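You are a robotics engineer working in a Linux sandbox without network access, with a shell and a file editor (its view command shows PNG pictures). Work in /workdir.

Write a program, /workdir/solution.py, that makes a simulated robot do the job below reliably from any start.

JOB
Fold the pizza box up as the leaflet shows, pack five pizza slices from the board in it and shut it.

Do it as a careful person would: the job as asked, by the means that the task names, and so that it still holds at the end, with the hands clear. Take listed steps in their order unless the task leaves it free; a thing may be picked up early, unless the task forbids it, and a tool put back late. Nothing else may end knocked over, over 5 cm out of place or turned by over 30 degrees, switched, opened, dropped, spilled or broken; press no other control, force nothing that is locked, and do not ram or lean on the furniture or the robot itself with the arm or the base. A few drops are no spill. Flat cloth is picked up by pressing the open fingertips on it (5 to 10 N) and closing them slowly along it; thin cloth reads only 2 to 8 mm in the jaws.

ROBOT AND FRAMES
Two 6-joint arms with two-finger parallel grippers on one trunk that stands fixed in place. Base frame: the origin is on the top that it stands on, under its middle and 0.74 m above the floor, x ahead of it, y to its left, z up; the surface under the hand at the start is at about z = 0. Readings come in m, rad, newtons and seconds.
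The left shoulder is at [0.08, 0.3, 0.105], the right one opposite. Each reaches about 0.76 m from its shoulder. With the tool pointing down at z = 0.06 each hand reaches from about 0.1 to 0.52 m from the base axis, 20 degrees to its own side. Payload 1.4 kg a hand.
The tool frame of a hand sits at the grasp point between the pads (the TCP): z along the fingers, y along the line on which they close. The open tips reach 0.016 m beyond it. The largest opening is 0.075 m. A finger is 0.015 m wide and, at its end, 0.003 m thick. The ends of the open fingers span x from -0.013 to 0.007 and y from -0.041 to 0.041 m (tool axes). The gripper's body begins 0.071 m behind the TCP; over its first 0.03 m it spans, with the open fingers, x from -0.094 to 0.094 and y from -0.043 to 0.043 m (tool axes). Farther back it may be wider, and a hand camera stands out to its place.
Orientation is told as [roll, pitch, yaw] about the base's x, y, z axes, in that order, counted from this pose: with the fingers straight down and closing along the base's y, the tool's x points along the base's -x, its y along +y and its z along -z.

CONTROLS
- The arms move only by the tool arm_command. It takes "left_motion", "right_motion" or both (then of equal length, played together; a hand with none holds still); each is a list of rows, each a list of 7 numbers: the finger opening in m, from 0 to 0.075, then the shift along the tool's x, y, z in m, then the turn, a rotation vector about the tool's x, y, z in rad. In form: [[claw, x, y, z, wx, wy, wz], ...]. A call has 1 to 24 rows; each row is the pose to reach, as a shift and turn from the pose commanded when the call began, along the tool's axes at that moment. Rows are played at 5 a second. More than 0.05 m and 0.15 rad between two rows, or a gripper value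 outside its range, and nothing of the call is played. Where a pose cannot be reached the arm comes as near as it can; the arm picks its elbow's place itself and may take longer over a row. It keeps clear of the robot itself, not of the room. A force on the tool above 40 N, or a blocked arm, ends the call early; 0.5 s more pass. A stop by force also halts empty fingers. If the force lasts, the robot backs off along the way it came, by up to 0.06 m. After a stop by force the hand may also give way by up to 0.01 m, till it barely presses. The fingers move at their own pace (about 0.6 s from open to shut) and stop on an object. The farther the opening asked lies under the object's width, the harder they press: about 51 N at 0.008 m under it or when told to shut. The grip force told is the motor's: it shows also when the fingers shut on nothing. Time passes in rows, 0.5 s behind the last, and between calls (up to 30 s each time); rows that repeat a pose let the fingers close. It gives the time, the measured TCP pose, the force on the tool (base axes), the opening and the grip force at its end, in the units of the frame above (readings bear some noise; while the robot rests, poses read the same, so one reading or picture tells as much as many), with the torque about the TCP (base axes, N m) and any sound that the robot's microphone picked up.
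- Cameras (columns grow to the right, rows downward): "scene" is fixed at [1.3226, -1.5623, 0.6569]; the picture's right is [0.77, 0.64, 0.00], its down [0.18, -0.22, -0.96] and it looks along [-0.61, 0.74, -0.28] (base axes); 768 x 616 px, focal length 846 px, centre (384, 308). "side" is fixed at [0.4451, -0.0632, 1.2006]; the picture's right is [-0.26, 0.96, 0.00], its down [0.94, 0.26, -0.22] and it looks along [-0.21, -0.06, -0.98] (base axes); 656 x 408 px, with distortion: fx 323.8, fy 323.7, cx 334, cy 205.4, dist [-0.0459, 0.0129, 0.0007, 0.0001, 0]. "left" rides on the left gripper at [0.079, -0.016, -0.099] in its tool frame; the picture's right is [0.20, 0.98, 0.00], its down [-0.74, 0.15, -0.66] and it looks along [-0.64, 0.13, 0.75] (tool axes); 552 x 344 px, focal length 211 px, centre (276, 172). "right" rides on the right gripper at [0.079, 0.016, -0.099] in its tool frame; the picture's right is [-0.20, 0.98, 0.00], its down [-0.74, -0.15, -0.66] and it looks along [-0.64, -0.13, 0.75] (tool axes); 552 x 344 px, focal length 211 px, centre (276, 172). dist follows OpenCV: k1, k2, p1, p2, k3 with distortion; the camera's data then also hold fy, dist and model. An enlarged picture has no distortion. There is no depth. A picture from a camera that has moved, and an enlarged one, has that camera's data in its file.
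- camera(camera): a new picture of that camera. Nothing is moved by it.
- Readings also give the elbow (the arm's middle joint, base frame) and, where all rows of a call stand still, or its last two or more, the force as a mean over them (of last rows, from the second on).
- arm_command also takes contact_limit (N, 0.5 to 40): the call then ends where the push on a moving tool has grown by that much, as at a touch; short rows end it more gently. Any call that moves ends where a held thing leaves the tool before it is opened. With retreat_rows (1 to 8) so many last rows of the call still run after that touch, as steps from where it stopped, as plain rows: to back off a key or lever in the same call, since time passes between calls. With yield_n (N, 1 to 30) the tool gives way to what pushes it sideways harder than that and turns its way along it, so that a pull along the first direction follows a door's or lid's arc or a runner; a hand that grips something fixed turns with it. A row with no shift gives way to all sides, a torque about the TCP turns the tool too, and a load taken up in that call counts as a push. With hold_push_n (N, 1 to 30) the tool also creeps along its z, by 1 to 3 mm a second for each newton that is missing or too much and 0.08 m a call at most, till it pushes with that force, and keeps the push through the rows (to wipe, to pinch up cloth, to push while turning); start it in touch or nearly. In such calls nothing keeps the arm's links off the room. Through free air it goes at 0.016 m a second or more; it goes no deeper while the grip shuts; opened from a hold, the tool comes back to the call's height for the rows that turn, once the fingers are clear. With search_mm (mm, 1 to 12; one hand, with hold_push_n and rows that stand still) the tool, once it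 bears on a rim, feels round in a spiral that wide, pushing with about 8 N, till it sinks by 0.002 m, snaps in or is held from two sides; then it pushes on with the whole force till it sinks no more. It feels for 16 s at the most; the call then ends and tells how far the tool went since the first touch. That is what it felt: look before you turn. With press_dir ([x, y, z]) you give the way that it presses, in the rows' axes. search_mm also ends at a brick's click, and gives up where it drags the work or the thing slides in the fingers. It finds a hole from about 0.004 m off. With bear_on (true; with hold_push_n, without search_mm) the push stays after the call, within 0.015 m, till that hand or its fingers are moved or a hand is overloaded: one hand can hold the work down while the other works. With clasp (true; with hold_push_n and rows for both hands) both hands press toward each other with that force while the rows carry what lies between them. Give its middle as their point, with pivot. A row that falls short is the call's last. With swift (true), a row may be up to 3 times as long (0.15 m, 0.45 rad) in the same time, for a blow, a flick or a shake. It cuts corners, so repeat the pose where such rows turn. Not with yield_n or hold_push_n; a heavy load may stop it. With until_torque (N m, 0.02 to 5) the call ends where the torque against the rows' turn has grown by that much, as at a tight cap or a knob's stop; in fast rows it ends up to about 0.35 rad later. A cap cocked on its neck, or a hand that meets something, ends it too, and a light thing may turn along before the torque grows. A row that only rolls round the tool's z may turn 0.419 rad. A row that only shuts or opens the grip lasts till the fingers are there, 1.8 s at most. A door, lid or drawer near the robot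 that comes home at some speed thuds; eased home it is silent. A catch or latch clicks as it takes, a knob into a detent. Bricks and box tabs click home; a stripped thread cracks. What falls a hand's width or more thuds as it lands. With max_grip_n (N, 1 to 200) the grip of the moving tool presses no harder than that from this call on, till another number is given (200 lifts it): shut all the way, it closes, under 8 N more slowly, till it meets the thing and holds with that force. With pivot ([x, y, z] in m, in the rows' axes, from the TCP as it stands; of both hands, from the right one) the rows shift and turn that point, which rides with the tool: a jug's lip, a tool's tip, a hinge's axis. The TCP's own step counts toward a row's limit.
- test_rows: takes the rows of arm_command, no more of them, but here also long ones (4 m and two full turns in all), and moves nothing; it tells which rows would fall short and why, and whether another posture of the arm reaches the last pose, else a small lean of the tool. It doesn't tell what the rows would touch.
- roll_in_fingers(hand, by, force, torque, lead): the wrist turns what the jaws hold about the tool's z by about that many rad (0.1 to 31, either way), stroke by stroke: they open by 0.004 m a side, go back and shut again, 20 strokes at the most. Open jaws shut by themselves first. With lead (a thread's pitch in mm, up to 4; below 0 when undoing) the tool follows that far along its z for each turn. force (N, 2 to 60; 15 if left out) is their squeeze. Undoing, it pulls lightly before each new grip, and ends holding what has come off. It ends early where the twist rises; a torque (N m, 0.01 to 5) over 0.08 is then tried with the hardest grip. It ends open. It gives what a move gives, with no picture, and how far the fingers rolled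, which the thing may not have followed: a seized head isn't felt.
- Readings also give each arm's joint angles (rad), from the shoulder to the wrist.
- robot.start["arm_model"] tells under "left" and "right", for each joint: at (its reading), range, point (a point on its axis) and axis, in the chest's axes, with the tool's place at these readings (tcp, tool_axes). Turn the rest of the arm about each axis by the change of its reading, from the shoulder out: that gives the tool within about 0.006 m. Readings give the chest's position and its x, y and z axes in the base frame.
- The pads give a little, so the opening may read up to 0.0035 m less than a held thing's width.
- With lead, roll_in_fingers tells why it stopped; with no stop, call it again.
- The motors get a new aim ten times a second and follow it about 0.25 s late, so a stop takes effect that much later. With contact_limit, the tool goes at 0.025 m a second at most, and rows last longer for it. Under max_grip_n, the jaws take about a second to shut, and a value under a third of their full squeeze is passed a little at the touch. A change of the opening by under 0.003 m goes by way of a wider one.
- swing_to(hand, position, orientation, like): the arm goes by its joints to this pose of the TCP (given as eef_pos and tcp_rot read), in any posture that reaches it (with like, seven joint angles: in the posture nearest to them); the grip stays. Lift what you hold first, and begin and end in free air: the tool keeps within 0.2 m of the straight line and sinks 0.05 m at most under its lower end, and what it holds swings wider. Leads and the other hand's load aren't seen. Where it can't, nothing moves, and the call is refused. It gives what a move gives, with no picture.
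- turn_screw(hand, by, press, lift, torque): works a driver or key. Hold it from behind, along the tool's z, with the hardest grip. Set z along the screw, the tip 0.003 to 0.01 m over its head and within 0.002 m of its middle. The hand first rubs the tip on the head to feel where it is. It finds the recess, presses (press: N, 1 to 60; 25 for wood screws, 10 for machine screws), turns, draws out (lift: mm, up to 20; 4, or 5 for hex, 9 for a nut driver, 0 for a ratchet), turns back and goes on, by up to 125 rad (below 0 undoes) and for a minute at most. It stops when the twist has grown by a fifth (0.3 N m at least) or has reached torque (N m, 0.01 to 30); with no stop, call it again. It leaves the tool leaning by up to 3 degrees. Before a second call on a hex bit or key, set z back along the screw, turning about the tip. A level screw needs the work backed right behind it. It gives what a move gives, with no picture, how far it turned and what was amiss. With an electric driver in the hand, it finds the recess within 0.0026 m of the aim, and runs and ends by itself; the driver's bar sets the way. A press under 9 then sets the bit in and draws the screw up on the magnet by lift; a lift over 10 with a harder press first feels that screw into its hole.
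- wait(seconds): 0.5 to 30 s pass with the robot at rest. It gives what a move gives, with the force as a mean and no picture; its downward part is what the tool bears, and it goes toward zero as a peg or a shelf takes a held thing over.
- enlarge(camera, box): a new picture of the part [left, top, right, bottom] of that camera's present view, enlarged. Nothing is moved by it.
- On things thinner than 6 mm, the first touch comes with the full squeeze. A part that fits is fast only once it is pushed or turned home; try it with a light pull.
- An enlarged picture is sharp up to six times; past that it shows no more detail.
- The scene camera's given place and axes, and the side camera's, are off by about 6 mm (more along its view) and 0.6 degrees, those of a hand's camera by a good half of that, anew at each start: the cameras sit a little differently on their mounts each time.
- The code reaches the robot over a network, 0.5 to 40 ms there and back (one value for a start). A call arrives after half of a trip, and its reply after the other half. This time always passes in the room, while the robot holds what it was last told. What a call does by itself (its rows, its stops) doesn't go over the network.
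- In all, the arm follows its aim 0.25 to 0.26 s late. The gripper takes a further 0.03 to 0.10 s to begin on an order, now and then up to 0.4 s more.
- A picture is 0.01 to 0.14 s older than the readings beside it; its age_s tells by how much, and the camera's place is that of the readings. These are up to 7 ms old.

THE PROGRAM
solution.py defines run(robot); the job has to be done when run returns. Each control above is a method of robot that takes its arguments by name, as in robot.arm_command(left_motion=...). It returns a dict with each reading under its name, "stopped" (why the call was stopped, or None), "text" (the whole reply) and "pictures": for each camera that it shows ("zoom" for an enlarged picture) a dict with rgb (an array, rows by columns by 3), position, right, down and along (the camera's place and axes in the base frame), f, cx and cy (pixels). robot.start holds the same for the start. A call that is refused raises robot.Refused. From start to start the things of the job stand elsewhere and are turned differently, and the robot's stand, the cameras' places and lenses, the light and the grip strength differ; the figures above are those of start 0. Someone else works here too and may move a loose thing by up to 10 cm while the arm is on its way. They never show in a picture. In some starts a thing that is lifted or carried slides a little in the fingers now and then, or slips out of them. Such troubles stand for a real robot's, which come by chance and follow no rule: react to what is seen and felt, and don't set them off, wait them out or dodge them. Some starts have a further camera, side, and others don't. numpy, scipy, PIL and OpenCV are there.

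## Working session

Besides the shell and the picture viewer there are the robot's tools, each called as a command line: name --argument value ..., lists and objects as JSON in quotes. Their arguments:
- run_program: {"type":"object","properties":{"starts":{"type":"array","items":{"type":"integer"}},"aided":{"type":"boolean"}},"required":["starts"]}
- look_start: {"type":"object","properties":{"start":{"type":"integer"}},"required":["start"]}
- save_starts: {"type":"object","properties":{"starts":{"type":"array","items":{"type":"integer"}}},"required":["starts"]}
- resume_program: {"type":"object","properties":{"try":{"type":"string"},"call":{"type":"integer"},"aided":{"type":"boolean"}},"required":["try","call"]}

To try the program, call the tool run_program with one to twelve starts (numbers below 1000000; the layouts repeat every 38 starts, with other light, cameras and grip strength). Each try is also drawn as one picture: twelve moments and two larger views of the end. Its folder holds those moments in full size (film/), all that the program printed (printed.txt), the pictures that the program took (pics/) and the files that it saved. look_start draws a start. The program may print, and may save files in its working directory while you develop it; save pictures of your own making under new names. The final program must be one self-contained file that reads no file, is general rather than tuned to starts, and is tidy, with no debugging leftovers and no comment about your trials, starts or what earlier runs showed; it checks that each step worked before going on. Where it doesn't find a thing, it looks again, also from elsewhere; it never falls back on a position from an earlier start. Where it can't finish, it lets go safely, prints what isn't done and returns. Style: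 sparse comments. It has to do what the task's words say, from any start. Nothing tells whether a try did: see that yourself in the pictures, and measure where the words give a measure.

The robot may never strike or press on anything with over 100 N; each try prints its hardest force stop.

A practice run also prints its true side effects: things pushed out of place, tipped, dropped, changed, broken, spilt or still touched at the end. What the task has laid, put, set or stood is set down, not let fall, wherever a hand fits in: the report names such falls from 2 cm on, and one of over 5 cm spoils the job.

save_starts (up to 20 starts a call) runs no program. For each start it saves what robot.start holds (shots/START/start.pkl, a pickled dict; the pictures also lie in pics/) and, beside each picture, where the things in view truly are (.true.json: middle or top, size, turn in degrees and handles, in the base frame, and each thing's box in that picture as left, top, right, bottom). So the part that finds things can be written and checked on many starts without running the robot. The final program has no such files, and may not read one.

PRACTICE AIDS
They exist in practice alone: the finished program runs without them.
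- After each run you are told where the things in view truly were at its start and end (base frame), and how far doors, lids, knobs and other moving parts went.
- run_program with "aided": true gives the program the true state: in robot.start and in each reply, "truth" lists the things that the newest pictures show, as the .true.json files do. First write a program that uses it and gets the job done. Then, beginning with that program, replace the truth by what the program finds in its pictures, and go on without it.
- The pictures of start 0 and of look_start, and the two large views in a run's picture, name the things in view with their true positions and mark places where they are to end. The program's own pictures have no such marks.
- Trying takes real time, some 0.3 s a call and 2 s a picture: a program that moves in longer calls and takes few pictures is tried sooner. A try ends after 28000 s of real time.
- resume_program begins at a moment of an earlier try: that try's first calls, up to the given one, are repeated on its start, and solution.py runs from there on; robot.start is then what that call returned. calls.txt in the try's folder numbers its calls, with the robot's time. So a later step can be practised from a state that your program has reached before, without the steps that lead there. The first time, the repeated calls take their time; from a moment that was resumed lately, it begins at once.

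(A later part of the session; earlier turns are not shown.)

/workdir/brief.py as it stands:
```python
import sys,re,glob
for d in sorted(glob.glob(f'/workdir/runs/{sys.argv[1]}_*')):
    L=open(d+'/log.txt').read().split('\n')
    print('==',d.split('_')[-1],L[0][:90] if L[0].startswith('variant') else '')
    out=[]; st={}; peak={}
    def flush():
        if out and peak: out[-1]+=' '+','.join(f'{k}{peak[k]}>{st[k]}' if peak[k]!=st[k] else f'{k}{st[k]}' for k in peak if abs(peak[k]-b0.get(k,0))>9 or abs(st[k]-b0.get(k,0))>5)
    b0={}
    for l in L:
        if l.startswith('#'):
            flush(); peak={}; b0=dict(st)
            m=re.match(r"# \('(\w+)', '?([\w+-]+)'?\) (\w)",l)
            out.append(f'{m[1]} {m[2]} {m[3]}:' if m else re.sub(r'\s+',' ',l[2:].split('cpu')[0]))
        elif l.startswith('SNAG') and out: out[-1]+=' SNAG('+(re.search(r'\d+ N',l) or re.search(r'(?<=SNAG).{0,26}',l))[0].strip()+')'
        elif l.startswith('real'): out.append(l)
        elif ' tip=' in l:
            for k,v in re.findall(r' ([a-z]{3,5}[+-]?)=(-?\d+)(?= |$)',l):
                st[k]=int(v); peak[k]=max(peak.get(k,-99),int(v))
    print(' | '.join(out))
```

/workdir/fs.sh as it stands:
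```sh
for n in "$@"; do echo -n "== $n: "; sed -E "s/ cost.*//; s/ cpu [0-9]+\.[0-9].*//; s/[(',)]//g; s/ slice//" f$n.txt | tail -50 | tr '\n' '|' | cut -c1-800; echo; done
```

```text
truly, at the start (base frame, m): pizza box middle [0.252, 0.087, 0.002], turned 77.0 degrees; pizza slice middle [0.39, 0.374, 0.022], turned -142.0 degrees; pizza box inside top [0.25, 0.088, 0.003], turned 77.0 degrees; pizza slice middle [0.51, 0.287, 0.022], turned -140.0 degrees; pizza slice middle [0.578, 0.335, 0.022], turned -147.0 degrees; pizza slice middle [0.449, 0.423, 0.022], turned -145.0 degrees; pizza slice middle [0.512, 0.468, 0.022], turned -141.0 degrees; pizza box left front ear middle [0.32, -0.083, 0.002], turned to -0.0 degrees (shut 90.0, open 0.0); pizza box right lid wing middle [0.083, 0.27, 0.002], turned to 0.0 degrees (shut 90.0, open 0.0); pizza box right back ear middle [0.185, 0.257, 0.002], turned to 0.0 degrees (shut 90.0, open 0.0); pizza box left side middle [0.218, -0.06, 0.002], turned to 0.0 degrees (shut 90.0, open 0.0); pizza box right side middle [0.286, 0.235, 0.002], turned to 0.0 degrees (shut 90.0, open 0.0); pizza box inner wall middle [0.407, 0.052, 0.002], turned to -0.0 degrees (shut 90.0, open 0.0); pizza box wall top middle [0.38, 0.058, 0.002], turned to -0.0 degrees (shut 90.0, open 0.0); pizza box front wall middle [0.353, 0.064, 0.002], turned to -0.0 degrees (shut 90.0, open 0.0); board middle [0.494, 0.363, 0.006], turned -143.0 degrees
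truly, at the end (base frame, m): pizza box middle [0.244, 0.228, 0.002], turned -161.0 degrees; pizza slice middle [0.39, 0.374, 0.022], turned -142.0 degrees; pizza box inside top [0.245, 0.227, 0.003], turned -161.0 degrees; pizza slice middle [0.51, 0.287, 0.022], turned -140.0 degrees; pizza slice middle [0.578, 0.335, 0.022], turned -147.0 degrees; pizza slice middle [0.449, 0.423, 0.022], turned -145.0 degrees; pizza slice middle [0.512, 0.468, 0.022], turned -141.0 degrees; pizza box lid flap middle [0.305, 0.051, 0.162], turned to 83.9 degrees (shut 90.0, open 0.0); pizza box lid middle [0.297, 0.074, 0.087], turned to 28.4 degrees (shut 90.0, open 0.0); pizza box right lid wing middle [0.174, 0.047, 0.1], turned to 81.9 degrees (shut 90.0, open 0.0); pizza box left side middle [0.363, 0.269, 0.026], turned to 91.6 degrees (shut 90.0, open 0.0); pizza box left back ear middle [0.362, 0.189, 0.025], turned to 90.5 degrees (shut 90.0, open 0.0); pizza box left lid wing middle [0.411, 0.128, 0.1], turned to 78.7 degrees (shut 90.0, open 0.0); pizza box left front ear middle [0.311, 0.331, 0.025], turned to 89.6 degrees (shut 90.0, open 0.0); pizza box wall top middle [0.22, 0.3, 0.051], turned to 83.1 degrees (shut 90.0, open 0.0); pizza box back wall middle [0.277, 0.133, 0.013], turned to 28.6 degrees (shut 90.0, open 0.0)
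truly, parts that move: pizza box left front ear turns from 90 (shut) to 0 (open) degrees: -0 at the start, -8.7 to 140.9 on the way, 89.6 at the end; pizza box right lid wing turns from 90 (shut) to 0 (open) degrees: 0 at the start, 0 to 153.6 on the way, 81.9 at the end; pizza box right back ear turns from 90 (shut) to 0 (open) degrees: 0 at the start, -4.9 to 159.3 on the way, 85.8 at the end; pizza box left side turns from 90 (shut) to 0 (open) degrees: 0 at the start, -0.1 to 140.3 on the way, 91.6 at the end; pizza box right side turns from 90 (shut) to 0 (open) degrees: 0 at the start, 0 to 138.1 on the way, 89.9 at the end; pizza box inner wall turns from 90 (shut) to 0 (open) degrees: -0 at the start, -0 to 110.3 on the way, 96 at the end; pizza box wall top turns from 90 (shut) to 0 (open) degrees: -0 at the start, -0.4 to 89 on the way, 83.1 at the end; pizza box front wall turns from 90 (shut) to 0 (open) degrees: -0 at the start, -0.2 to 90.7 on the way, 89.4 at the end

start 82: the program ran to its end; ended at 207 s after 158 calls; force stops 0; side effects: none; picture: runs/044_start82/film.png
truly, at the start (base frame, m): pizza box middle [0.224, 0.055, 0.002], turned 51.0 degrees; pizza slice middle [0.565, 0.341, 0.022], turned 60.0 degrees; pizza box inside top [0.223, 0.056, 0.003], turned 51.0 degrees; pizza slice middle [0.529, 0.273, 0.022], turned 57.0 degrees; pizza slice middle [0.376, 0.305, 0.022], turned 55.0 degrees; pizza slice middle [0.42, 0.376, 0.022], turned 62.0 degrees; pizza slice middle [0.488, 0.208, 0.022], turned 61.0 degrees; board middle [0.465, 0.311, 0.006], turned 59.0 degrees; pizza box right side middle [0.319, 0.173, 0.002], turned to 0.0 degrees (shut 90.0, open 0.0); pizza box right back ear middle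 [0.238, 0.237, 0.002], turned to 0.0 degrees (shut 90.0, open 0.0); pizza box right front ear middle [0.4, 0.107, 0.002], turned to -0.0 degrees (shut 90.0, open 0.0); pizza box right lid wing middle [0.152, 0.293, 0.002], turned to 0.0 degrees (shut 90.0, open 0.0); pizza box left front ear middle [0.211, -0.129, 0.002], turned to -0.0 degrees (shut 90.0, open 0.0); pizza box inner wall middle [0.348, -0.045, 0.002], turned to -0.0 degrees (shut 90.0, open 0.0); pizza box wall top middle [0.327, -0.028, 0.002], turned to -0.0 degrees (shut 90.0, open 0.0); pizza box front wall middle [0.305, -0.01, 0.002], turned to -0.0 degrees (shut 90.0, open 0.0)
truly, at the end (base frame, m): pizza box middle [0.19, 0.045, 0.002], turned 55.0 degrees; pizza slice middle [0.565, 0.341, 0.022], turned 60.0 degrees; pizza box inside top [0.189, 0.046, 0.003], turned 55.0 degrees; pizza slice middle [0.529, 0.273, 0.022], turned 57.0 degrees; pizza slice middle [0.376, 0.305, 0.022], turned 55.0 degrees; pizza slice middle [0.42, 0.376, 0.022], turned 62.0 degrees; pizza slice middle [0.488, 0.208, 0.022], turned 61.0 degrees; pizza box left side middle [0.103, -0.078, 0.008], turned to 16.0 degrees (shut 90.0, open 0.0); pizza box left front ear middle [0.189, -0.138, 0.008], turned to 0.1 degrees (shut 90.0, open 0.0); pizza box left back ear middle [0.019, -0.018, 0.008], turned to -1.0 degrees (shut 90.0, open 0.0); pizza box front wall middle [0.275, -0.015, 0.002], turned to 0.2 degrees (shut 90.0, open 0.0); pizza box wall top middle [0.298, -0.032, 0.002], turned to -0.0 degrees (shut 90.0, open 0.0); pizza box inner wall middle [0.32, -0.047, 0.002], turned to -0.0 degrees (shut 90.0, open 0.0); pizza box back wall middle [0.106, 0.105, 0.002], turned to 0.1 degrees (shut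 90.0, open 0.0); pizza box left lid wing middle [-0.059, 0.049, 0.002], turned to 0.1 degrees (shut 90.0, open 0.0); pizza box right side middle [0.266, 0.151, 0.026], turned to 80.0 degrees (shut 90.0, open 0.0)
truly, parts that move: pizza box right side turns from 90 (shut) to 0 (open) degrees: 0 at the start, 0 to 138.3 on the way, 80 at the end; pizza box right back ear turns from 90 (shut) to 0 (open) degrees: 0 at the start, -5.8 to 0.1 on the way, -0.6 at the end; pizza box right front ear turns from 90 (shut) to 0 (open) degrees: -0 at the start, -5.7 to -0 on the way, -0.6 at the end; pizza box right lid wing turns from 90 (shut) to 0 (open) degrees: 0 at the start, 0 to 0 on the way, 0 at the end; pizza box left front ear turns from 90 (shut) to 0 (open) degrees: -0 at the start, -0 to 0.2 on the way, 0.1 at the end; pizza box inner wall turns from 90 (shut) to 0 (open) degrees: -0 at the start, -0 to -0 on the way, -0 at the end; pizza box wall top turns from 90 (shut) to 0 (open) degrees: -0 at the start, -0 to -0 on the way, -0 at the end; pizza box front wall turns from 90 (shut) to 0 (open) degrees: -0 at the start, -0 to 0.3 on the way, 0.2 at the end

start 87: the program ran to its end; ended at 934 s after 511 calls; force stops 3, the hardest at 40 N; side effects: none; picture: runs/044_start87/film.png
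truly, at the start (base frame, m): pizza box middle [0.254, 0.164, 0.002], turned 95.0 degrees; pizza slice middle [0.116, 0.543, 0.022], turned 65.0 degrees; pizza box inside top [0.253, 0.164, 0.003], turned 95.0 degrees; pizza slice middle [0.242, 0.465, 0.022], turned 71.0 degrees; pizza slice middle [0.297, 0.609, 0.022], turned 70.0 degrees; pizza slice middle [0.149, 0.62, 0.022], turned 72.0 degrees; pizza slice middle [0.272, 0.536, 0.022], turned 67.0 degrees; board middle [0.203, 0.563, 0.006], turned 69.0 degrees; pizza box right back ear middle [0.139, 0.306, 0.002], turned to 0.0 degrees (shut 90.0, open 0.0); pizza box right lid wing middle [0.038, 0.287, 0.002], turned to 0.0 degrees (shut 90.0, open 0.0); pizza box left front ear middle [0.371, 0.022, 0.002], turned to -0.0 degrees (shut 90.0, open 0.0); pizza box left side middle [0.267, 0.013, 0.002], turned to 0.0 degrees (shut 90.0, open 0.0); pizza box right side middle [0.242, 0.314, 0.002], turned to 0.0 degrees (shut 90.0, open 0.0); pizza box left back ear middle [0.164, 0.005, 0.002], turned to 0.0 degrees (shut 90.0, open 0.0); pizza box right front ear middle [0.347, 0.323, 0.002], turned to -0.0 degrees (shut 90.0, open 0.0)
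truly, at the end (base frame, m): pizza box middle [0.201, 0.153, 0.002], turned -129.0 degrees; pizza slice middle [0.116, 0.543, 0.022], turned 65.0 degrees; pizza box inside top [0.202, 0.151, 0.003], turned -129.0 degrees; pizza slice middle [0.242, 0.465, 0.022], turned 71.0 degrees; pizza slice middle [0.297, 0.609, 0.022], turned 70.0 degrees; pizza slice middle [0.149, 0.62, 0.022], turned 72.0 degrees; pizza slice middle [0.272, 0.536, 0.022], turned 67.0 degrees; pizza box left front ear middle [0.204, 0.276, 0.027], turned to 89.6 degrees (shut 90.0, open 0.0); pizza box wall top middle [0.142, 0.201, 0.051], turned to 81.6 degrees (shut 90.0, open 0.0); pizza box inner wall middle [0.145, 0.198, 0.028], turned to 97.4 degrees (shut 90.0, open 0.0); pizza box right front ear middle [0.081, 0.125, 0.026], turned to 89.6 degrees (shut 90.0, open 0.0); pizza box front wall middle [0.14, 0.203, 0.026], turned to 89.5 degrees (shut 90.0, open 0.0); pizza box left side middle [0.282, 0.251, 0.026], turned to 88.8 degrees (shut 90.0, open 0.0); pizza box right side middle [0.121, 0.055, 0.026], turned to 89.6 degrees (shut 90.0, open 0.0); pizza box left back ear middle [0.324, 0.18, 0.027], turned to 85.9 degrees (shut 90.0, open 0.0); pizza box right back ear middle [0.197, 0.028, 0.026], turned to 89.2 degrees (shut 90.0, open 0.0)
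truly, parts that move: pizza box right back ear turns from 90 (shut) to 0 (open) degrees: 0 at the start, -3.7 to 172 on the way, 89.2 at the end; pizza box right lid wing turns from 90 (shut) to 0 (open) degrees: 0 at the start, 0 to 157.9 on the way, 85.8 at the end; pizza box left front ear turns from 90 (shut) to 0 (open) degrees: -0 at the start, -8.2 to 140.7 on the way, 89.6 at the end; pizza box left side turns from 90 (shut) to 0 (open) degrees: 0 at the start, 0 to 140 on the way, 88.8 at the end; pizza box right side turns from 90 (shut) to 0 (open) degrees: 0 at the start, 0 to 137.2 on the way, 89.6 at the end; pizza box left back ear turns from 90 (shut) to 0 (open) degrees: 0 at the start, -8.4 to 158.9 on the way, 85.9 at the end; pizza box right front ear turns from 90 (shut) to 0 (open) degrees: -0 at the start, -3.6 to 155.6 on the way, 89.6 at the end; pizza box front wall turns from 90 (shut) to 0 (open) degrees: -0 at the start, -0.2 to 90.6 on the way, 89.5 at the end

start 90: the program ran to its end; ended at 809 s after 492 calls; force stops 2, the hardest at 45 N; side effects: none; picture: runs/044_start90/film.png
truly, at the start (base frame, m): pizza box middle [0.262, 0.204, 0.002], turned 96.0 degrees; pizza slice middle [0.276, 0.615, 0.022], turned 96.0 degrees; pizza box inside top [0.261, 0.204, 0.003], turned 96.0 degrees; pizza slice middle [0.287, 0.538, 0.022], turned 93.0 degrees; pizza slice middle [0.291, 0.461, 0.022], turned 97.0 degrees; pizza slice middle [0.139, 0.559, 0.022], turned 98.0 degrees; pizza slice middle [0.144, 0.476, 0.022], turned 91.0 degrees; pizza box inner wall middle [0.42, 0.222, 0.002], turned to -0.0 degrees (shut 90.0, open 0.0); pizza box wall top middle [0.393, 0.219, 0.002], turned to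 -0.0 degrees (shut 90.0, open 0.0); pizza box front wall middle [0.365, 0.216, 0.002], turned to -0.0 degrees (shut 90.0, open 0.0); pizza box right front ear middle [0.35, 0.366, 0.002], turned to -0.0 degrees (shut 90.0, open 0.0); pizza box right side middle [0.245, 0.354, 0.002], turned to 0.0 degrees (shut 90.0, open 0.0); pizza box left front ear middle [0.383, 0.066, 0.002], turned to -0.0 degrees (shut 90.0, open 0.0); pizza box right back ear middle [0.143, 0.343, 0.002], turned to 0.0 degrees (shut 90.0, open 0.0); pizza box back wall middle [0.159, 0.192, 0.002], turned to -0.0 degrees (shut 90.0, open 0.0); pizza box left side middle [0.279, 0.054, 0.002], turned to 0.0 degrees (shut 90.0, open 0.0)
truly, at the end (base frame, m): pizza box middle [0.188, 0.185, 0.002], turned -130.0 degrees; pizza slice middle [0.276, 0.615, 0.022], turned 96.0 degrees; pizza box inside top [0.189, 0.184, 0.003], turned -130.0 degrees; pizza slice middle [0.287, 0.538, 0.022], turned 93.0 degrees; pizza slice middle [0.291, 0.461, 0.022], turned 97.0 degrees; pizza slice middle [0.139, 0.559, 0.022], turned 98.0 degrees; pizza slice middle [0.144, 0.476, 0.022], turned 91.0 degrees; pizza box lid flap middle [0.299, 0.091, 0.184], turned to 83.6 degrees (shut 90.0, open 0.0); board middle [0.212, 0.532, 0.006], turned 95.0 degrees; pizza box right lid wing middle [0.201, 0.009, 0.115], turned to 78.2 degrees (shut 90.0, open 0.0); pizza box lid middle [0.294, 0.095, 0.105], turned to 26.3 degrees (shut 90.0, open 0.0); pizza box right back ear middle [0.181, 0.06, 0.027], turned to 90.7 degrees (shut 90.0, open 0.0); pizza box right side middle [0.106, 0.088, 0.026], turned to 88.8 degrees (shut 90.0, open 0.0); pizza box back wall middle [0.262, 0.123, 0.019], turned to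 44.1 degrees (shut 90.0, open 0.0); pizza box wall top middle [0.129, 0.234, 0.051], turned to 83.6 degrees (shut 90.0, open 0.0); pizza box left lid wing middle [0.361, 0.201, 0.115], turned to 83.3 degrees (shut 90.0, open 0.0)
truly, parts that move: pizza box inner wall turns from 90 (shut) to 0 (open) degrees: -0 at the start, -0 to 110.6 on the way, 95.5 at the end; pizza box wall top turns from 90 (shut) to 0 (open) degrees: -0 at the start, -0.4 to 96.9 on the way, 83.6 at the end; pizza box front wall turns from 90 (shut) to 0 (open) degrees: -0 at the start, -1 to 90.6 on the way, 89.4 at the end; pizza box right front ear turns from 90 (shut) to 0 (open) degrees: -0 at the start, -9.4 to 143.2 on the way, 89.8 at the end; pizza box right side turns from 90 (shut) to 0 (open) degrees: 0 at the start, 0 to 140.7 on the way, 88.8 at the end; pizza box left front ear turns from 90 (shut) to 0 (open) degrees: -0 at the start, -17.7 to 134 on the way, 89.6 at the end; pizza box right back ear turns from 90 (shut) to 0 (open) degrees: 0 at the start, -9.6 to 172 on the way, 90.7 at the end; pizza box back wall turns from 90 (shut) to 0 (open) degrees: -0 at the start, -0.9 to 87.2 on the way, 44.1 at the end

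start 38: the program ran to its end; ended at 654 s after 396 calls; force stops 1, the hardest at 49 N; side effects: none; picture: runs/044_start38/film.png
truly, at the start (base frame, m): pizza box middle [0.256, -0.2, 0.002], turned 87.0 degrees; pizza slice middle [0.381, 0.085, 0.022], turned -90.0 degrees; pizza box inside top [0.254, -0.2, 0.003], turned 87.0 degrees; pizza slice middle [0.243, 0.202, 0.022], turned -91.0 degrees; pizza slice middle [0.387, 0.168, 0.022], turned -97.0 degrees; pizza slice middle [0.237, 0.125, 0.022], turned -95.0 degrees; pizza slice middle [0.237, 0.048, 0.022], turned -92.0 degrees; pizza box left front ear middle [0.354, -0.355, 0.002], turned to -0.0 degrees (shut 90.0, open 0.0); pizza box inner wall middle [0.415, -0.207, 0.002], turned to -0.0 degrees (shut 90.0, open 0.0); pizza box wall top middle [0.387, -0.206, 0.002], turned to -0.0 degrees (shut 90.0, open 0.0); pizza box front wall middle [0.359, -0.205, 0.002], turned to -0.0 degrees (shut 90.0, open 0.0); pizza box left side middle [0.249, -0.351, 0.002], turned to 0.0 degrees (shut 90.0, open 0.0); board middle [0.312, 0.122, 0.006], turned -93.0 degrees; pizza box right front ear middle [0.367, -0.054, 0.002], turned to -0.0 degrees (shut 90.0, open 0.0); pizza box left back ear middle [0.146, -0.346, 0.002], turned to 0.0 degrees (shut 90.0, open 0.0); pizza box back wall middle [0.152, -0.195, 0.002], turned to -0.0 degrees (shut 90.0, open 0.0)
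truly, at the end (base frame, m): pizza box middle [0.229, -0.239, 0.002], turned -88.0 degrees; pizza slice middle [0.381, 0.085, 0.022], turned -90.0 degrees; pizza box inside top [0.231, -0.239, 0.003], turned -88.0 degrees; pizza slice middle [0.243, 0.202, 0.022], turned -91.0 degrees; pizza slice middle [0.387, 0.168, 0.022], turned -97.0 degrees; pizza slice middle [0.237, 0.125, 0.022], turned -95.0 degrees; pizza slice middle [0.237, 0.048, 0.022], turned -92.0 degrees; pizza box left side middle [0.226, -0.112, 0.026], turned to 89.2 degrees (shut 90.0, open 0.0); pizza box right lid wing middle [0.428, -0.362, 0.054], turned to 71.8 degrees (shut 90.0, open 0.0); pizza box left front ear middle [0.15, -0.144, 0.026], turned to 89.6 degrees (shut 90.0, open 0.0); pizza box left back ear middle [0.302, -0.138, 0.026], turned to 90.1 degrees (shut 90.0, open 0.0); pizza box wall top middle [0.153, -0.241, 0.051], turned to 83.4 degrees (shut 90.0, open 0.0); pizza box inner wall middle [0.157, -0.241, 0.027], turned to 95.7 degrees (shut 90.0, open 0.0); pizza box front wall middle [0.15, -0.241, 0.026], turned to 89.4 degrees (shut 90.0, open 0.0); pizza box right back ear middle [0.308, -0.336, 0.027], turned to 89.3 degrees (shut 90.0, open 0.0); pizza box lid middle [0.426, -0.234, 0.036], turned to -1.1 degrees (shut 90.0, open 0.0)
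truly, parts that move: pizza box left front ear turns from 90 (shut) to 0 (open) degrees: -0 at the start, -18.5 to 140.5 on the way, 89.6 at the end; pizza box inner wall turns from 90 (shut) to 0 (open) degrees: -0 at the start, -0 to 104.1 on the way, 95.7 at the end; pizza box wall top turns from 90 (shut) to 0 (open) degrees: -0 at the start, -0.1 to 94.3 on the way, 83.4 at the end; pizza box front wall turns from 90 (shut) to 0 (open) degrees: -0 at the start, -0.6 to 90.6 on the way, 89.4 at the end; pizza box left side turns from 90 (shut) to 0 (open) degrees: 0 at the start, 0 to 144.3 on the way, 89.2 at the end; pizza box right front ear turns from 90 (shut) to 0 (open) degrees: -0 at the start, -9 to 141.7 on the way, 89.6 at the end; pizza box left back ear turns from 90 (shut) to 0 (open) degrees: 0 at the start, -18.8 to 159.5 on the way, 90.1 at the end; pizza box back wall turns from 90 (shut) to 0 (open) degrees: -0 at the start, -1.2 to 50.4 on the way, 16.8 at the end

start 42: the program ran to its end; ended at 845 s after 459 calls; force stops 1, the hardest at 40 N; side effects: pizza slice broken; picture: runs/044_start42/film.png
truly, at the start (base frame, m): pizza box middle [0.302, -0.263, 0.002], turned 119.0 degrees; pizza slice middle [0.269, 0.187, 0.022], turned 6.0 degrees; pizza box inside top [0.3, -0.264, 0.003], turned 119.0 degrees; pizza slice middle [0.186, 0.185, 0.022], turned -1.0 degrees; pizza slice middle [0.243, 0.04, 0.022], turned 1.0 degrees; pizza slice middle [0.166, 0.038, 0.022], turned 5.0 degrees; pizza slice middle [0.32, 0.047, 0.022], turned 4.0 degrees; pizza box left front ear middle [0.466, -0.345, 0.002], turned to -0.0 degrees (shut 90.0, open 0.0); pizza box front wall middle [0.393, -0.213,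 0.002], turned to -0.0 degrees (shut 90.0, open 0.0); pizza box wall top middle [0.417, -0.2, 0.002], turned to -0.0 degrees (shut 90.0, open 0.0); pizza box left side middle [0.374, -0.395, 0.002], turned to 0.0 degrees (shut 90.0, open 0.0); pizza box inner wall middle [0.441, -0.187, 0.002], turned to -0.0 degrees (shut 90.0, open 0.0); pizza box left back ear middle [0.283, -0.445, 0.002], turned to 0.0 degrees (shut 90.0, open 0.0); pizza box back wall middle [0.21, -0.312, 0.002], turned to -0.0 degrees (shut 90.0, open 0.0); pizza box right front ear middle [0.321, -0.08, 0.002], turned to -0.0 degrees (shut 90.0, open 0.0); board middle [0.24, 0.115, 0.006], turned 3.0 degrees
truly, at the end (base frame, m): pizza box middle [0.303, -0.192, 0.002], turned -167.0 degrees; pizza slice middle [0.217, -0.216, 0.013], turned 14.0 degrees; pizza box inside top [0.304, -0.193, 0.003], turned -167.0 degrees; pizza slice middle [0.261, -0.199, 0.013], turned 14.0 degrees; pizza slice middle [0.397, -0.17, 0.013], turned 13.0 degrees; pizza slice middle [0.348, -0.181, 0.013], turned 13.0 degrees; pizza slice middle [0.309, -0.195, 0.013], turned 13.0 degrees; pizza box inner wall middle [0.287, -0.122, 0.028], turned to 97.2 degrees (shut 90.0, open 0.0); pizza box wall top middle [0.286, -0.118, 0.051], turned to 81.9 degrees (shut 90.0, open 0.0); pizza box front wall middle [0.285, -0.115, 0.026], turned to 89.5 degrees (shut 90.0, open 0.0); pizza box back wall middle [0.327, -0.291, 0.01], turned to 19.0 degrees (shut 90.0, open 0.0); pizza box left back ear middle [0.418, -0.244, 0.026], turned to 86.8 degrees (shut 90.0, open 0.0); pizza box left front ear middle [0.38, -0.095, 0.026], turned to 89.6 degrees (shut 90.0, open 0.0); pizza box left side middle [0.427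, -0.162, 0.026], turned to 89.5 degrees (shut 90.0, open 0.0); pizza box right back ear middle [0.224, -0.29, 0.027], turned to 86.6 degrees (shut 90.0, open 0.0); pizza box right front ear middle [0.191, -0.141, 0.027], turned to 89.6 degrees (shut 90.0, open 0.0)
truly, parts that move: pizza box left front ear turns from 90 (shut) to 0 (open) degrees: -0 at the start, -14.1 to 147.2 on the way, 89.6 at the end; pizza box front wall turns from 90 (shut) to 0 (open) degrees: -0 at the start, -0.2 to 90.6 on the way, 89.5 at the end; pizza box wall top turns from 90 (shut) to 0 (open) degrees: -0 at the start, -0 to 96.5 on the way, 81.9 at the end; pizza box left side turns from 90 (shut) to 0 (open) degrees: 0 at the start, 0 to 142.9 on the way, 89.5 at the end; pizza box inner wall turns from 90 (shut) to 0 (open) degrees: -0 at the start, -0.3 to 109 on the way, 97.2 at the end; pizza box left back ear turns from 90 (shut) to 0 (open) degrees: 0 at the start, -14.3 to 159.2 on the way, 86.8 at the end; pizza box back wall turns from 90 (shut) to 0 (open) degrees: -0 at the start, -1.1 to 55.5 on the way, 19 at the end; pizza box right front ear turns from 90 (shut) to 0 (open) degrees: -0 at the start, -9.8 to 140.5 on the way, 89.6 at the end
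```

```bash
cd /workdir; python3 brief.py 044 | sed 's/crack /c /g; s/press /ps /g; s/drag /D /g'; ./fs.sh 0 4 7 12 15 16 17 19 3 8 9 10 13 18 | sed -E 's/(== [0-9]+: ).*(.{130})$/\1...\2/'
```

```text
== start38 variant 1 {'empty': 1, 'wing': (60, 135), 'flap': (55, 125), 'linger': 24, 'dwell': 15, 's
pry side+ r:  | pry side+ r: side+54>30 | pry side+ r: side+129>63 | pry side- r:  | pry side- r: side-30 | pry side- r: side-116>57 | ps side+ r: side+140>82 | ps side- r: side-144>84 | c ear+ l: ear+142>80 | c heel+ l: heel+158>90 | c ear- r: ear-89>49 | tuck ear- r: ear-140>80,side+90 | D right [ 310.4 -230.8 67.5]  side+82 | c heel- r: heel-160>91 | pry inner r: rim15 | raise front l: front71>35,inner16>6,rim45>21,side-89 | D right [ 288.2 -154.2 86.7]   | lock front l: ear-89,ear+101>90,front91,inner96,rim94>85,side+89 | pry wing- r: wing-21 | pry wing- r: SNAG(49 N) wing-47 | ps wing- r: wing-137>79 | pry flap r: flap20 | pry flap r: flap98>48 | ps flap r: flap119>68 | D right [ 269.2 -154.6 114.9]  | D right [ 228.8 -234.1 -177.3]  | pry wing+ r: wing+81>39 | ps wing+ r: wing+125>72 | raise lid r: SNAG(no place for the box) | real 1280 sim 654 cpu 79
== start39 variant 6 {'stay': 60, 'rate': 4.5, 'late': 5, 'wing': (68, 155), 'flap': (64, 145)} /work
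pry side+ r: side+18 | pry side+ r: side+91>44 | pry side- r: side-22 | pry side- r: side-119>59 | ps side- r: side-136>74 | ps side+ r: side+141>76 | c ear+ l: ear+141>76 | c heel+ l: heel+159>87 | c ear- r: ear-119>62 | tuck ear- r: ear-146>78,side+90 | D right [ 337. -275.5 -116.1]  side+77 | c heel- r: heel-119>62 | tuck heel- l: heel-159>85 | pry inner r: rim16 | pry inner r: rim60>30 | raise front r: front63>30,rim57>31 | lock front r: ear-89,front90,side-90,ear+111>90,inner98,rim95>83,side+90 | D right [ 318.7 -266.9 -71.4]  | pry flap r: flap6 | pry flap r: flap88>42 | pry wing- l: SNAG(out of reach) | ps flap r: flap123>65 | pry wing+ r: wing+25 | pry wing+ r: SNAG(44 N) wing+54 | ps wing+ r: wing+144>77 | pry wing- l: SNAG(out of reach) | pry wing- l: SNAG(out of reach) | pry wing- l: SNAG(out of reach) | pry wing- l: SNAG(out of reach) | pry wing- l: SNAG(out of reach) | real 1105 sim 596 cpu 61
== start42 variant 2 {'stay': 60, 'rate': 4.5, 'late': 5, 'wing': (68, 155), 'flap': (64, 145)} /work
pry side+ r: side+26 | pry side+ r: side+135>67 | pry side- r: side-28 | pry side- r: side-110>54 | ps side+ r: side+141>79 | ps side- r: side-143>78 | c ear+ l: ear+140>76 | c heel- r: heel-159>87 | c heel+ l: heel+159>87,side-89 | D right [ 296.6 -366.5 -43. ]  side-79 | c ear- r: ear-89>45 | tuck ear- r: ear-147>82 | pry inner r: rim11 | pry inner r: rim52>28,side-89 | D right [ 360.5 -364.9 -122.2]   | D right [ 358.1 -205.6 169.1]   | D right [ 341.6 -230. 160.3]  side-79 | raise front l: front64>28,rim50>28,side-89 | D right [ 269.7 -187.3 91.4]   | D right [ 282.9 -192.7 92.6]  side-79 | lock front l: side-90,ear+108>90,ear-89,front91,inner98,rim96>82,side+90 | pry wing- r: wing-30 | pry wing- r: wing-130>66 | pry flap r: flap26 | pry flap r: flap124>61 | ps wing-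 r: wing-149>80 | ps flap r: flap134>73 | D right [ 254.7 -229.3 173. ]  | pry wing+ r: SNAG(40 N) | pry wing+ r: flap60>58,wing+53>38 | ps wing+ r: wing+137>73 | ps flap r: flap137>77 | raise lid r: wing+90>73,back56>19 | D right [ 309. -191. 101.4]  | pack0 slice l: | pack1 slice r: | pack2 slice r: | pack3 slice r: | pack4 slice r: SNAG(stopped in row 9 (right h) SNAG(no place for the box) | real 1541 sim 827 cpu 124
== start43 variant 5 {'empty': 1, 'wing': (60, 135), 'flap': (55, 125), 'linger': 24, 'dwell': 15, 's
pry side- l:  | pry side- l: side-56>31 | pry side+ l:  | pry side+ l: side+55>28 | pry side- l:  | pry side- l: side-12 | pry side+ l: side+134>66 | ps side+ l: side+136>78 | pry side- l: side-79>39 | ps side- l: side-15 | pry side- l: side-85>44 | ps side- l: side-16 | pry side- l: | real 440 sim 252 cpu 14
== start44 variant 3 {'empty': 1, 'heel': (84, 166), 'ear': (64, 135), 'swing': 46, 'side_view': 1, '
pry side+ l: side+21 | pry side+ l: side+94>46 | pry side- l:  | pry side- l: side-14 | pry side- l:  | pry side- l: | pry side- l: | ps side+ l: side+141>76 | pry side- l: | pry side- l: | real 346 sim 188 cpu 12
== start49 variant 10 {'stay': 60, 'rate': 4.5, 'late': 5, 'wing': (68, 155), 'flap': (64, 145)} /wor
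pry side- l: side-17 | pry side- l: side-88>43 | pry side+ l: side+14 | pry side+ l: side+83>40 | ps side- l: side-140>76 | ps side+ l: side+135>72 | c ear- r: ear-140>76 | c heel- r: heel-160>87 | c ear+ l: ear+119>62 | tuck ear+ l: ear+159>91,side+88>70,side-89 | D left [286.7 107. 72.7]  side-77 | c heel+ r: heel+119>62 | tuck heel+ r: heel+165>89,side+86>71 | pry inner l: rim16 | pry inner l: rim57>29 | raise front l: front66>32,rim55>30 | lock front l: SNAG(54 N) ear-91>77,front91>51,side-87>77,rim79>44,ear+118>91,side+88>73 | lock front l: SNAG(58 N) ear-94>77,side-88>77,ear+119>91,front90>52,rim79>45,inner13>8,side+88>73 | lock front l: SNAG(52 N) ear-91>77,front87>52,side-87>77,ear+117>91,rim76>45,inner18>12,side+88>73 | pry wing- r: wing-23 | pry wing- r: wing-120>60 | ps wing- r: SNAG(no wall in the fingers) SNAG(no wall in the fingers) SNAG(no wall in the fingers) SNAG(no wall in the fingers) | real 1003 sim 516 cpu 75
== start52 variant 4 {'empty': 1} /workdir/runs/044_start52
pry side+ l:  | pry side+ l: SNAG(40 N) | pry side- l:  | pry side+ l: side+28 | pry side- l: side-50>26 | pry side- l: side-11 | pry side- l: side-79>38 | pry side+ l: side+135>68 | ps side- l: side-140>75 | ps side+ l: side+134>76 | c ear- r: ear-141>76 | c heel- r: heel-158>87 | c ear+ l: ear+90>46 | tuck ear+ l: ear+141>75,side-89 | D left [286. 91.5 72.7]  side-76 | c heel+ r: heel+119>62 | tuck heel+ r: heel+172>90,side+89>76 | pry inner l: rim12 | pry inner l: inner11>1,rim49>24 | raise front l: front63>30,rim46>25 | lock front l: ear-90,front90>89,side-89,ear+111>90,inner100,rim95>81,side+90 | pry wing- r:  | pry wing- r: SNAG(40 N) | pry wing- r: SNAG(40 N) | pry wing- r: wing-32 | pry wing- r: wing-143>78 | D left [311.5 103.2 52.7]  | pry flap l: | pry flap l: flap8 | pry flap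 l: flap86>42 | ps flap l: flap149>79 | D left [357.7 95.9 55.8]  | pry wing+ r: wing+21 | pry wing+ r: wing+150>75 | D left [386.9 -30.5 35.1]  | raise lid l: wing+90>76,back52>20 | D left [310.9 -26. 106. ]  | shut lid r: lid44>18,back32>30 | D left [235.4 155.6 150.2]  flap98,lid25 | D left [248.4 138.2 145.4]  SNAG(no place for the box) flap100>80 | D left [240.4 156.5 150.3]  wing-66 | D left [222.1 158.6 149.6]   | shut lid r: SNAG(no wall to D the box b) SNAG(no place for the box) lid128>28,wing+72>58,back70>52,flap91>71 | ps wing+ l: SNAG(box moved) | real 1842 sim 960 cpu 189
== start77 variant 11 {'empty': 1, 'heel': (84, 166), 'ear': (64, 135), 'swing': 46, 'side_view': 1, 
pry side+ r: side+11 | pry side+ r: side+59>38 | pry side- r:  | pry side- r: side-63>31 | pry side- r: side-138>68 | ps side+ r: side+140>75 | c ear+ l: ear+134>71 | ps side- r: side-139>78 | c heel+ l: heel+164>90 | c ear- r: SNAG(40 N) ear-119>62 | tuck ear- r: ear-148>82,side-90 | D right [ 276.1 -117.3 164.2]  side-78 | c heel- l: heel-119>62 | tuck heel- l: heel-172>93,side-88>77 | pry inner r: rim17,side-90 | D right [ 301.9 -144.7 100.8]  side-78 | raise front l: front65>33,inner13>3,rim46>22,side+69 | lock front l: SNAG(50 N) ear+90,front90,side+89,ear-105>91,inner106,rim96>75,side-89 | pry flap r: flap15 | pry flap r: flap91>47 | ps flap r: flap155>82 | pry wing- r: wing-26 | pry wing- r: SNAG(45 N) wing-50 | ps wing- r: wing-151>80 | D right [ 225.9 -224.5 178. ]  | D right [322.2 -65.5 97.1]   | D right [343.9 -71. 78. ]  | D left [423. -90. 38.9]  | pry wing+ r: SNAG(40 N) | pry wing+ r:  | pry wing+ r: wing+59>37 | ps wing+ r: wing+156>84 | D left [ 446.8 -109.3 51. ]  | D right [410.9 -91.5 109.6]  | raise lid r: back59>21 | D right [329.1 -95.2 117.7]  | D left [320.5 -99.5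 116.3]  | D left [314.5 -92.1 115.7]  | shut lid r: SNAG(46 N) lid73>30,back54>32,flap95>78 | D left [284.4 -59.3 102.7]   | shut lid r: SNAG(45 N) lid89>51 | D left [278.2 -61.4 102.7]  | shut lid r: | real 1916 sim 1023 cpu 179
== start81 variant 8 {'empty': 1} /workdir/runs/044_start81
pry side- l:  | pry side- l: side-62>32 | pry side- l: side-12 | pry side+ l: SNAG(40 N) | pry side- l: side-81>39 | pry side+ l: | ps side- l: side-140>76 | pry side+ l: | pry side+ l: | pry side+ l: side+28 | pry side+ l: side+109>53 | ps side+ l: side+138>75 | c ear- r: ear-141>76 | c ear+ l: ear+119>62 | tuck ear+ l: ear+156>85,side+87>73,side-90 | D left [253.2 88.2 72.8]  side-76 | c heel- r: heel-119>62 | tuck heel- r: heel-172>92,side-90>76,side+88 | D left [313.4 14.5 61.2]  side+76 | c heel+ l: heel+159>87 | pry inner l: rim16 | pry inner l: rim61>30 | raise front l: front55>26,rim61>32 | raise front l: front64>31,rim47>32 | lock front l: side+89,ear+94>91,ear-112>90,front91>89,inner95,rim89>85,side-89 | D left [361.5 31.5 31.3]  | pry wing- r: wing-19 | pry wing- r: wing-97>47 | ps wing- r: wing-148>79 | D left [357.7 80.4 42.1]  | pry flap l: SNAG(40 N) | pry flap l: flap14 | pry flap l: flap86>44 | pry wing+ r: SNAG(40 N) | ps flap l: flap156>83 | pry wing+ r: wing+65>34 | pry wing+ r: wing+131>66 | ps wing+ r: wing+154>82 | D left [344.4 58.6 132.8]  | raise lid r: back55>19 | shut lid r: lid56>32,back35>30,flap105>84 | D left [262.2 135. 146. ]  SNAG(no place for the box) | real 1620 sim 877 cpu 121
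== start82 variant 9 {'empty': 1, 'wing': (60, 135), 'flap': (55, 125), 'linger': 24, 'dwell': 15, 's
pry side+ l: side+6 | pry side+ l: side+59>34 | pry side+ l: side+138>68 | pry side- l: side-11 | pry side- l:  | ps side+ l: side+138>81 | pry side- l: | pry side- l: | pry side- l: | pry side- l: | pry side- l: | real 358 sim 207 cpu 12
== start87 variant 0 {'empty': 1} /workdir/runs/044_start87
pry side- l: side-16 | pry side- l: side-85>42 | pry side+ l: SNAG(40 N) | ps side- l: side-140>77 | pry side+ l: side+6 | pry side+ l: SNAG(40 N) | pry side+ l: side+53>33 | pry side+ l: side+114>56 | ps side+ l: side+137>75 | c ear- r: ear-141>76 | c heel- r: heel-159>87 | c ear+ l: ear+120>63 | tuck ear+ l: ear+156>85,side+87>74,side-90 | D left [279.6 88.6 70.2]   | D left [294.2 81. 68.4]  side-77 | c heel+ r: heel+119>62 | tuck heel+ r: heel+172>91,side+90>76 | pry inner l: rim15 | raise front l: front72>35,inner16>6,rim41>20 | lock front l: ear-89,front91,side-90,ear+106>90,inner98,rim95>83,side+90 | pry wing- r: wing-26 | pry wing- r: wing-120>60 | ps wing- r: wing-146>79 | D left [376.4 77.6 38. ]  | pry wing+ r: SNAG(40 N) | pry wing+ r: wing+24 | pry wing+ r: wing+121>60 | ps wing+ r: wing+158>86 | pry flap l: flap19 | pry flap l: flap95>46 | ps flap l: flap148>79 | D left [379. -19.3 38.6]  | raise lid l: back62>21 | D left [294.1 -4.3 117.8]  | shut lid r: lid70>32,flap128>80 | D left [237.3 123.1 137.8]  lid53>40 | D left [251.2 132.7 144. ]  lid52>40 | D left [246.2 135.7 141. ]   | D left [241.2 119.7 142. ]  lid58>44 | D left [232.2 146.7 146. ]  lid41>35 | D left [229.2 144.7 144. ]  back14 | shut lid r:  | shut lid r: | real 1792 sim 934 cpu 185
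== start90 variant 7 {'empty': 1, 'heel': (84, 166), 'ear': (64, 135), 'swing': 46, 'side_view': 1, '
pry side+ l:  | pry side+ l: side+50>30 | pry side+ l: side+132>66 | pry side- l: | pry side- l:  | pry side- l: side-61>29 | pry side- l: side-115>57 | ps side+ l: side+141>78 | ps side- l: side-144>79 | c ear- r: ear-134>72 | c ear+ l: ear+89>46 | tuck ear+ l: ear+143>78,side-89 | D left [271.1 99.5 76.1]  side-80 | c heel+ r: heel+120>63 | tuck heel+ r: heel+172>92,side+89>78 | c heel- r: heel-119>63 | tuck heel- r: heel-172>93 | pry inner l: rim18 | raise front l: front61>30,inner11>2,rim47>24,side-74 | lock front l: front91,side+89,ear+89,ear-107>90,inner92,rim97>89,side-89 | pry wing- r: wing-17 | pry wing- r: wing-94>46 | ps wing- r: wing-155>83 | D left [288.6 129.5 55.6]  | pry flap l: flap17 | pry flap l: flap89>46 | ps flap l: flap156>83 | D left [369.6 96.2 47.8]  | pry wing+ r: SNAG(40 N) | pry wing+ r: wing+15 | pry wing+ r: wing+90>43 | ps wing+ r: wing+130>80 | D left [376. 48.3 128.8]  | raise lid r: wing+90>81,back54>21 | shut lid r: lid45>19,back33>30 | D left [247.7 155.3 146.6]  | shut lid r: SNAG(45 N) SNAG(no place for the box) | real 1575 sim 809 cpu 124
== 0: ...ry wing+ r|press wing+ r|#r 296 -160 127|raise lid r|pack0 r|pack1 r|pack2 l|pack3 r|pack4 r|SNAG no place for the box [shut lid]|

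== 4: ... heel- r|crack ear+ l|crack heel+ l|#r 102 -23 29|crack ear- r|#l 202 -123 29|pry inner r|SNAG no place for the box [raise front]|

== 7: ...g+ r|#l 408 -103 52|#r 188 -63 152|raise lid l|pack0 l|pack1 l|pack2 l|pack3 l|pack4 r|#l 268 -103 112|shut lid r|DONE 613 cpu 86|

== 12: ...ack ear- r|tuck ear- r|#r 387 -280 99|crack heel+ r|crack ear+ r|pry inner r|raise front l|SNAG no place for the box [lock front]|

== 15: ...k heel- r|tuck heel- r|#r 359 -279 98|crack heel+ r|crack ear+ r|pry inner r|raise front l|SNAG no place for the box [lock front]|

== 16: ...319 154 69|pry wing+ r|press wing+ r|#l 319 54 129|raise lid r|pack0 l|pack1 l|pack2 l|pack3 l|pack4 l|shut lid r|DONE 523 cpu 77|

== 17: ...ry wing+ r|press wing+ r|#r 282 -153 124|raise lid r|pack0 r|pack1 l|pack2 l|pack3 l|pack4 r|SNAG no place for the box [shut lid]|

== 19: ...ack ear- r|tuck ear- r|#r 371 -302 99|crack heel+ r|crack ear+ r|pry inner r|raise front l|SNAG no place for the box [lock front]|

== 3: ...321 130 63|pry wing+ r|press wing+ r|#l 321 10 123|raise lid r|pack0 l|pack1 l|pack2 l|pack3 l|pack4 l|shut lid r|DONE 558 cpu 82|

== 8: ...ack ear- r|tuck ear- r|#r 375 -285 98|crack heel+ r|crack ear+ r|pry inner r|raise front l|SNAG no place for the box [lock front]|

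== 9: ...l+ r|tuck heel+ r|#r 272 -258 -170|crack heel- l|#r 332 -318 100|pry inner r|raise front l|SNAG no place for the box [lock front]|

== 10: ...ng- l|press wing- l|pry flap r|press flap r|raise lid r|pack0 l|pack1 l|#r 260 -46 -104|pack2 l|SNAG no place for the box [pack3]|

== 13: ...ck ear- r|tuck ear- r|#r 369 -301 100|crack heel+ r|crack ear+ r|pry inner r|raise front l|SNAG no place for the box [lock front]|

== 18: ...flap r|press flap r|#r 358 -40 -64|pry wing- l|press wing- l|#r 378 -20 -44|raise lid r|pack0 l|SNAG no place for the box [pack1]|
```

```bash
cd /workdir; cat rec.py | head -50; for s in 81 90; do echo == $s; awk "/raise', 'lid/,0" runs/044_start$s/log.txt | cut -c1-200 | head -50; done
```

```text
import sys,pickle,cv2,numpy as np
def load(run):
    r=pickle.load(open(f'/workdir/runs/{run}/rec.pkl','rb'))
    for v in r['views']:
        if 'jpg' in v: v['rgb']=cv2.imdecode(v['jpg'],1)
    return r
if __name__=='__main__':
    r=load(sys.argv[1]); a,b=int(sys.argv[2]),int(sys.argv[3]); cam=sys.argv[4] if len(sys.argv)>4 else 'scene'
    cols=int(sys.argv[5]) if len(sys.argv)>5 else 3
    W=1440//cols
    t=[]
    for v in r['views']:
        if a<=v['call']<=b and (cam=='all' or v['camera']==cam or (cam=='hand' and v['camera'] in('left','right'))):
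            im=cv2.resize(v['rgb'],(W,int(W*0.75)),interpolation=cv2.INTER_AREA).copy(); cv2.putText(im,f"{v['call']} {v['job']}",(4,16),0,0.5,(255,255,0),1); t.append(im)
    while len(t)%cols: t.append(t[0]*0)
    cv2.imwrite('/workdir/pics/m.png',np.vstack([np.hstack(t[i:i+cols]) for i in range(0,len(t),cols)])[...,::-1])
== 81
# ('raise', 'lid') right cost 0.8 call 462 t=765 cpu 1.0
  hold l tip=-34,-69,-1 w=0 e=0,0,0 F=-3,1,22 g=41 box=345,56,2 -229 t0 
   check 0.45 moved [-1.6 -1.9] err [-1.4 -2.4]
  r tip=-218,124,24 w=40 e=-1,-1,-0 F=0,-0,1 g=0 
  r tip=-219,124,23 w=2 e=-1,-1,-1 F=2,2,3 g=17 wing+=90
  r tip=-126,124,125 w=2 e=-2,-2,0 F=1,-3,-2 g=15 box=345,57,2 -229 t0 back=55 heel+=87 lid=5 wing+=88
  r tip=-196,117,114 w=36 e=-1,-3,0 F=0,0,-1 g=0 box=345,56,2 -229 t0 back=19 wing+=82
   fit 0.47 err [-3.  -2.2] 0.7  tip= lid=0
   slices 5 []
# ('shut', 'lid') right cost 1.4 call 477 t=795 cpu 2.4
  hold l tip=78,-68,29 w=9 e=-0,0,-0 F=-0,-0,1 g=38 box=345,58,2 -229 t0 
   check 0.36 moved [3.5 1.4] err [ 0.5 -2.8]
  r tip=-250,55,57 w=75 e=-1,-1,0 F=-1,-0,2 g=0 
  r tip=5,52,140 w=75 e=-0,-1,1 F=0,0,3 g=0 box=342,61,2 -229 t0 lid=32
  r tip=46,57,91 w=75 e=-1,0,1 F=1,-1,1 g=0 box=252,248,2 -249 t0 back=35 lid=13
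   stopped: stopped in row 9 (right hand): the held thing left the tool; the commanded pose is now the measured one
   TEXT stopped in row 9 (right hand): the held thing left the tool; the commanded pose is now the measured one
  r tip=47,34,79 w=57 e=4,-1,-1 F=0,-1,3 g=2 box=244,255,20 -246 t13 back=18 flap=105 lid=56
   stopped: stopped in row 3 (right hand): the held thing left the tool; the commanded pose is now the measured one
   TEXT stopped in row 3 (right hand): the held thing left the tool; the commanded pose is now the measured one
  r tip=39,34,72 w=50 e=3,-3,-4 F=-2,0,14 g=20 box=239,252,25 -243 t17 flap=103
  r tip=31,63,47 w=75 e=-6,-2,-2 F=6,-9,19 g=0 box=237,250,24 -246 t16 flap=94 lid=38
  r tip=38,54,59 w=75 e=-4,-3,-2 F=4,-2,3 g=0 box=238,252,24 -245 t17 flap=88 lid=42
  r tip=53,46,96 w=75 e=-1,-1,-0 F=1,0,-1 g=0 box=241,253,16 -244 t11 back=30 flap=84 lid=32
   fit 0.06 err [0. 0.] 0.0  tip= 
  hold l tip=-0,-124,29 w=2 e=-0,0,0 F=-1,0,0 g=36 box=242,253,15 -244 t10 
# drag left [262.2 135.  146. ] cpu 9.6
   fit 0.1 err [0. 0.] 0.0  tip= back=35 flap=95 lid=45 side-=92
SNAG no place for the box
   fit 0.63 err [-1.8 -1.6] -0.4  tip= back=29 flap=84 lid=28
real 1620 sim 877 cpu 121
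== 90
# ('raise', 'lid') right cost 0.8 call 412 t=640 cpu 1.2
  hold l tip=7,-68,1 w=0 e=0,0,-0 F=2,-1,18 g=46 box=386,48,2 -234 t0 
   check 0.73 moved [-0.2 -3.2] err [ 0.3 -2.6]
  r tip=-213,125,22 w=40 e=0,0,-1 F=0,0,2 g=0 
  r tip=-212,123,21 w=3 e=0,-0,-0 F=-1,0,2 g=19 wing+=90
  r tip=-122,127,123 w=3 e=-0,0,-0 F=-2,-5,-4 g=16 box=381,52,4 -236 t1 back=54 wing+=88
  r tip=-191,119,109 w=36 e=0,-1,0 F=0,1,-1 g=0 box=383,51,2 -235 t0 back=21 wing+=81
   fit 0.56 err [-1.9 -2.6] 0.3  tip= 
   slices 5 []
# ('shut', 'lid') right cost 0.6 call 427 t=668 cpu 1.4
  hold l tip=78,-68,30 w=9 e=-0,0,-0 F=-4,0,2 g=40 box=383,52,2 -235 t0 
   check 0.57 moved [3.5 0.2] err [ 1.6 -3.4]
  r tip=-244,10,55 w=75 e=-0,0,1 F=6,0,1 g=0 
  r tip=5,10,149 w=75 e=0,1,2 F=4,2,2 g=0 box=381,55,2 -235 t0 lid=25
  r tip=49,7,94 w=75 e=0,2,1 F=-0,-0,2 g=0 box=273,271,2 -244 t0 back=33 lid=6
  r tip=45,-4,75 w=55 e=2,2,0 F=-0,2,5 g=12 box=272,271,38 -243 t28 back=30 lid=45
  r tip=39,-4,69 w=52 e=1,-1,-3 F=-2,-2,6 g=18 box=273,269,40 -243 t29 
  r tip=54,13,40 w=75 e=-2,3,-0 F=-0,-1,2 g=1 box=261,291,26 -245 t18 back=23 lid=22
  r tip=57,2,59 w=75 e=-0,1,-0 F=1,-0,-2 g=0 box=261,293,24 -244 t16 back=28 lid=19
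  r tip=59,-4,100 w=75 e=1,-0,-0 F=-2,-2,-2 g=0 box=260,296,2 -244 t0 back=30
   fit 0.54 err [-0.5 -2.3] 0.6  tip= 
  hold l tip=0,-127,29 w=2 e=-0,0,0 F=-4,-1,0 g=37 box=260,295,2 -243 t0 
# drag left [247.7 155.3 146.6] cpu 15.0
   fit 0.64 err [-0.7 -0.8] 0.1  tip= 
# ('shut', 'lid') right cost 1.4 call 464 t=755 cpu 1.7
  hold l tip=77,-70,28 w=9 e=0,0,-0 F=-1,0,1 g=39 box=258,162,2 -215 t0 
   check 0.6 moved [1.9 0.7] err [ 2.2 -1.1]
  r tip=-192,57,131 w=75 e=-0,-0,1 F=1,-1,1 g=0 
  r tip=8,54,141 w=75 e=0,1,1 F=-0,-4,-1 g=0 box=259,162,2 -215 t0 lid=35
  r tip=32,52,100 w=75 e=-2,-3,0 F=1,-5,13 g=2 box=244,175,2 -218 t0 flap=103 lid=42
  r tip=14,50,94 w=54 e=-6,-5,4 F=-1,1,17 g=13 box=247,175,6 -220 t2 back=87 flap=97 lid=45 wing+=78
   stopped: stopped in row 4 (right hand): the held thing left the tool; the commanded pose is now the measured one
   TEXT stopped in row 4 (right hand): the held thing left the tool; the commanded pose is now the measured one
  r tip=-8,57,93 w=50 e=-9,-13,1 F=-6,0,29 g=5 box=235,167,2 -213 t0 back=72 flap=106 lid=54
   stopped: stopped in row 5 (right hand): the force on the tool passed its limit at 45 N (the readings are from after the
   TEXT stops so far: 2, the hardest at 45 N
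   TEXT stopped in row 5 (right hand): the force on the tool passed its limit at 45 N (the readings are from after the stop); the commanded pose is now the measured one
SNAG stopped in row 5 (right hand): the force on the tool passed its limit at 45 N (the readings are from after the stop); the commanded pose is now the measured one
   fit 0.53 err [ 0.7 -1.9] 0.6  tip= back=62 flap=84 lid=32
SNAG no place for the box
   fit 0.6 err [1.6 0.5] 0.3  tip= back=44 lid=26
real 1575 sim 809 cpu 124
```

```bash
cd /workdir; python3 rec.py 044_start90 412 445 scene 3
```

```text
(no output)
```

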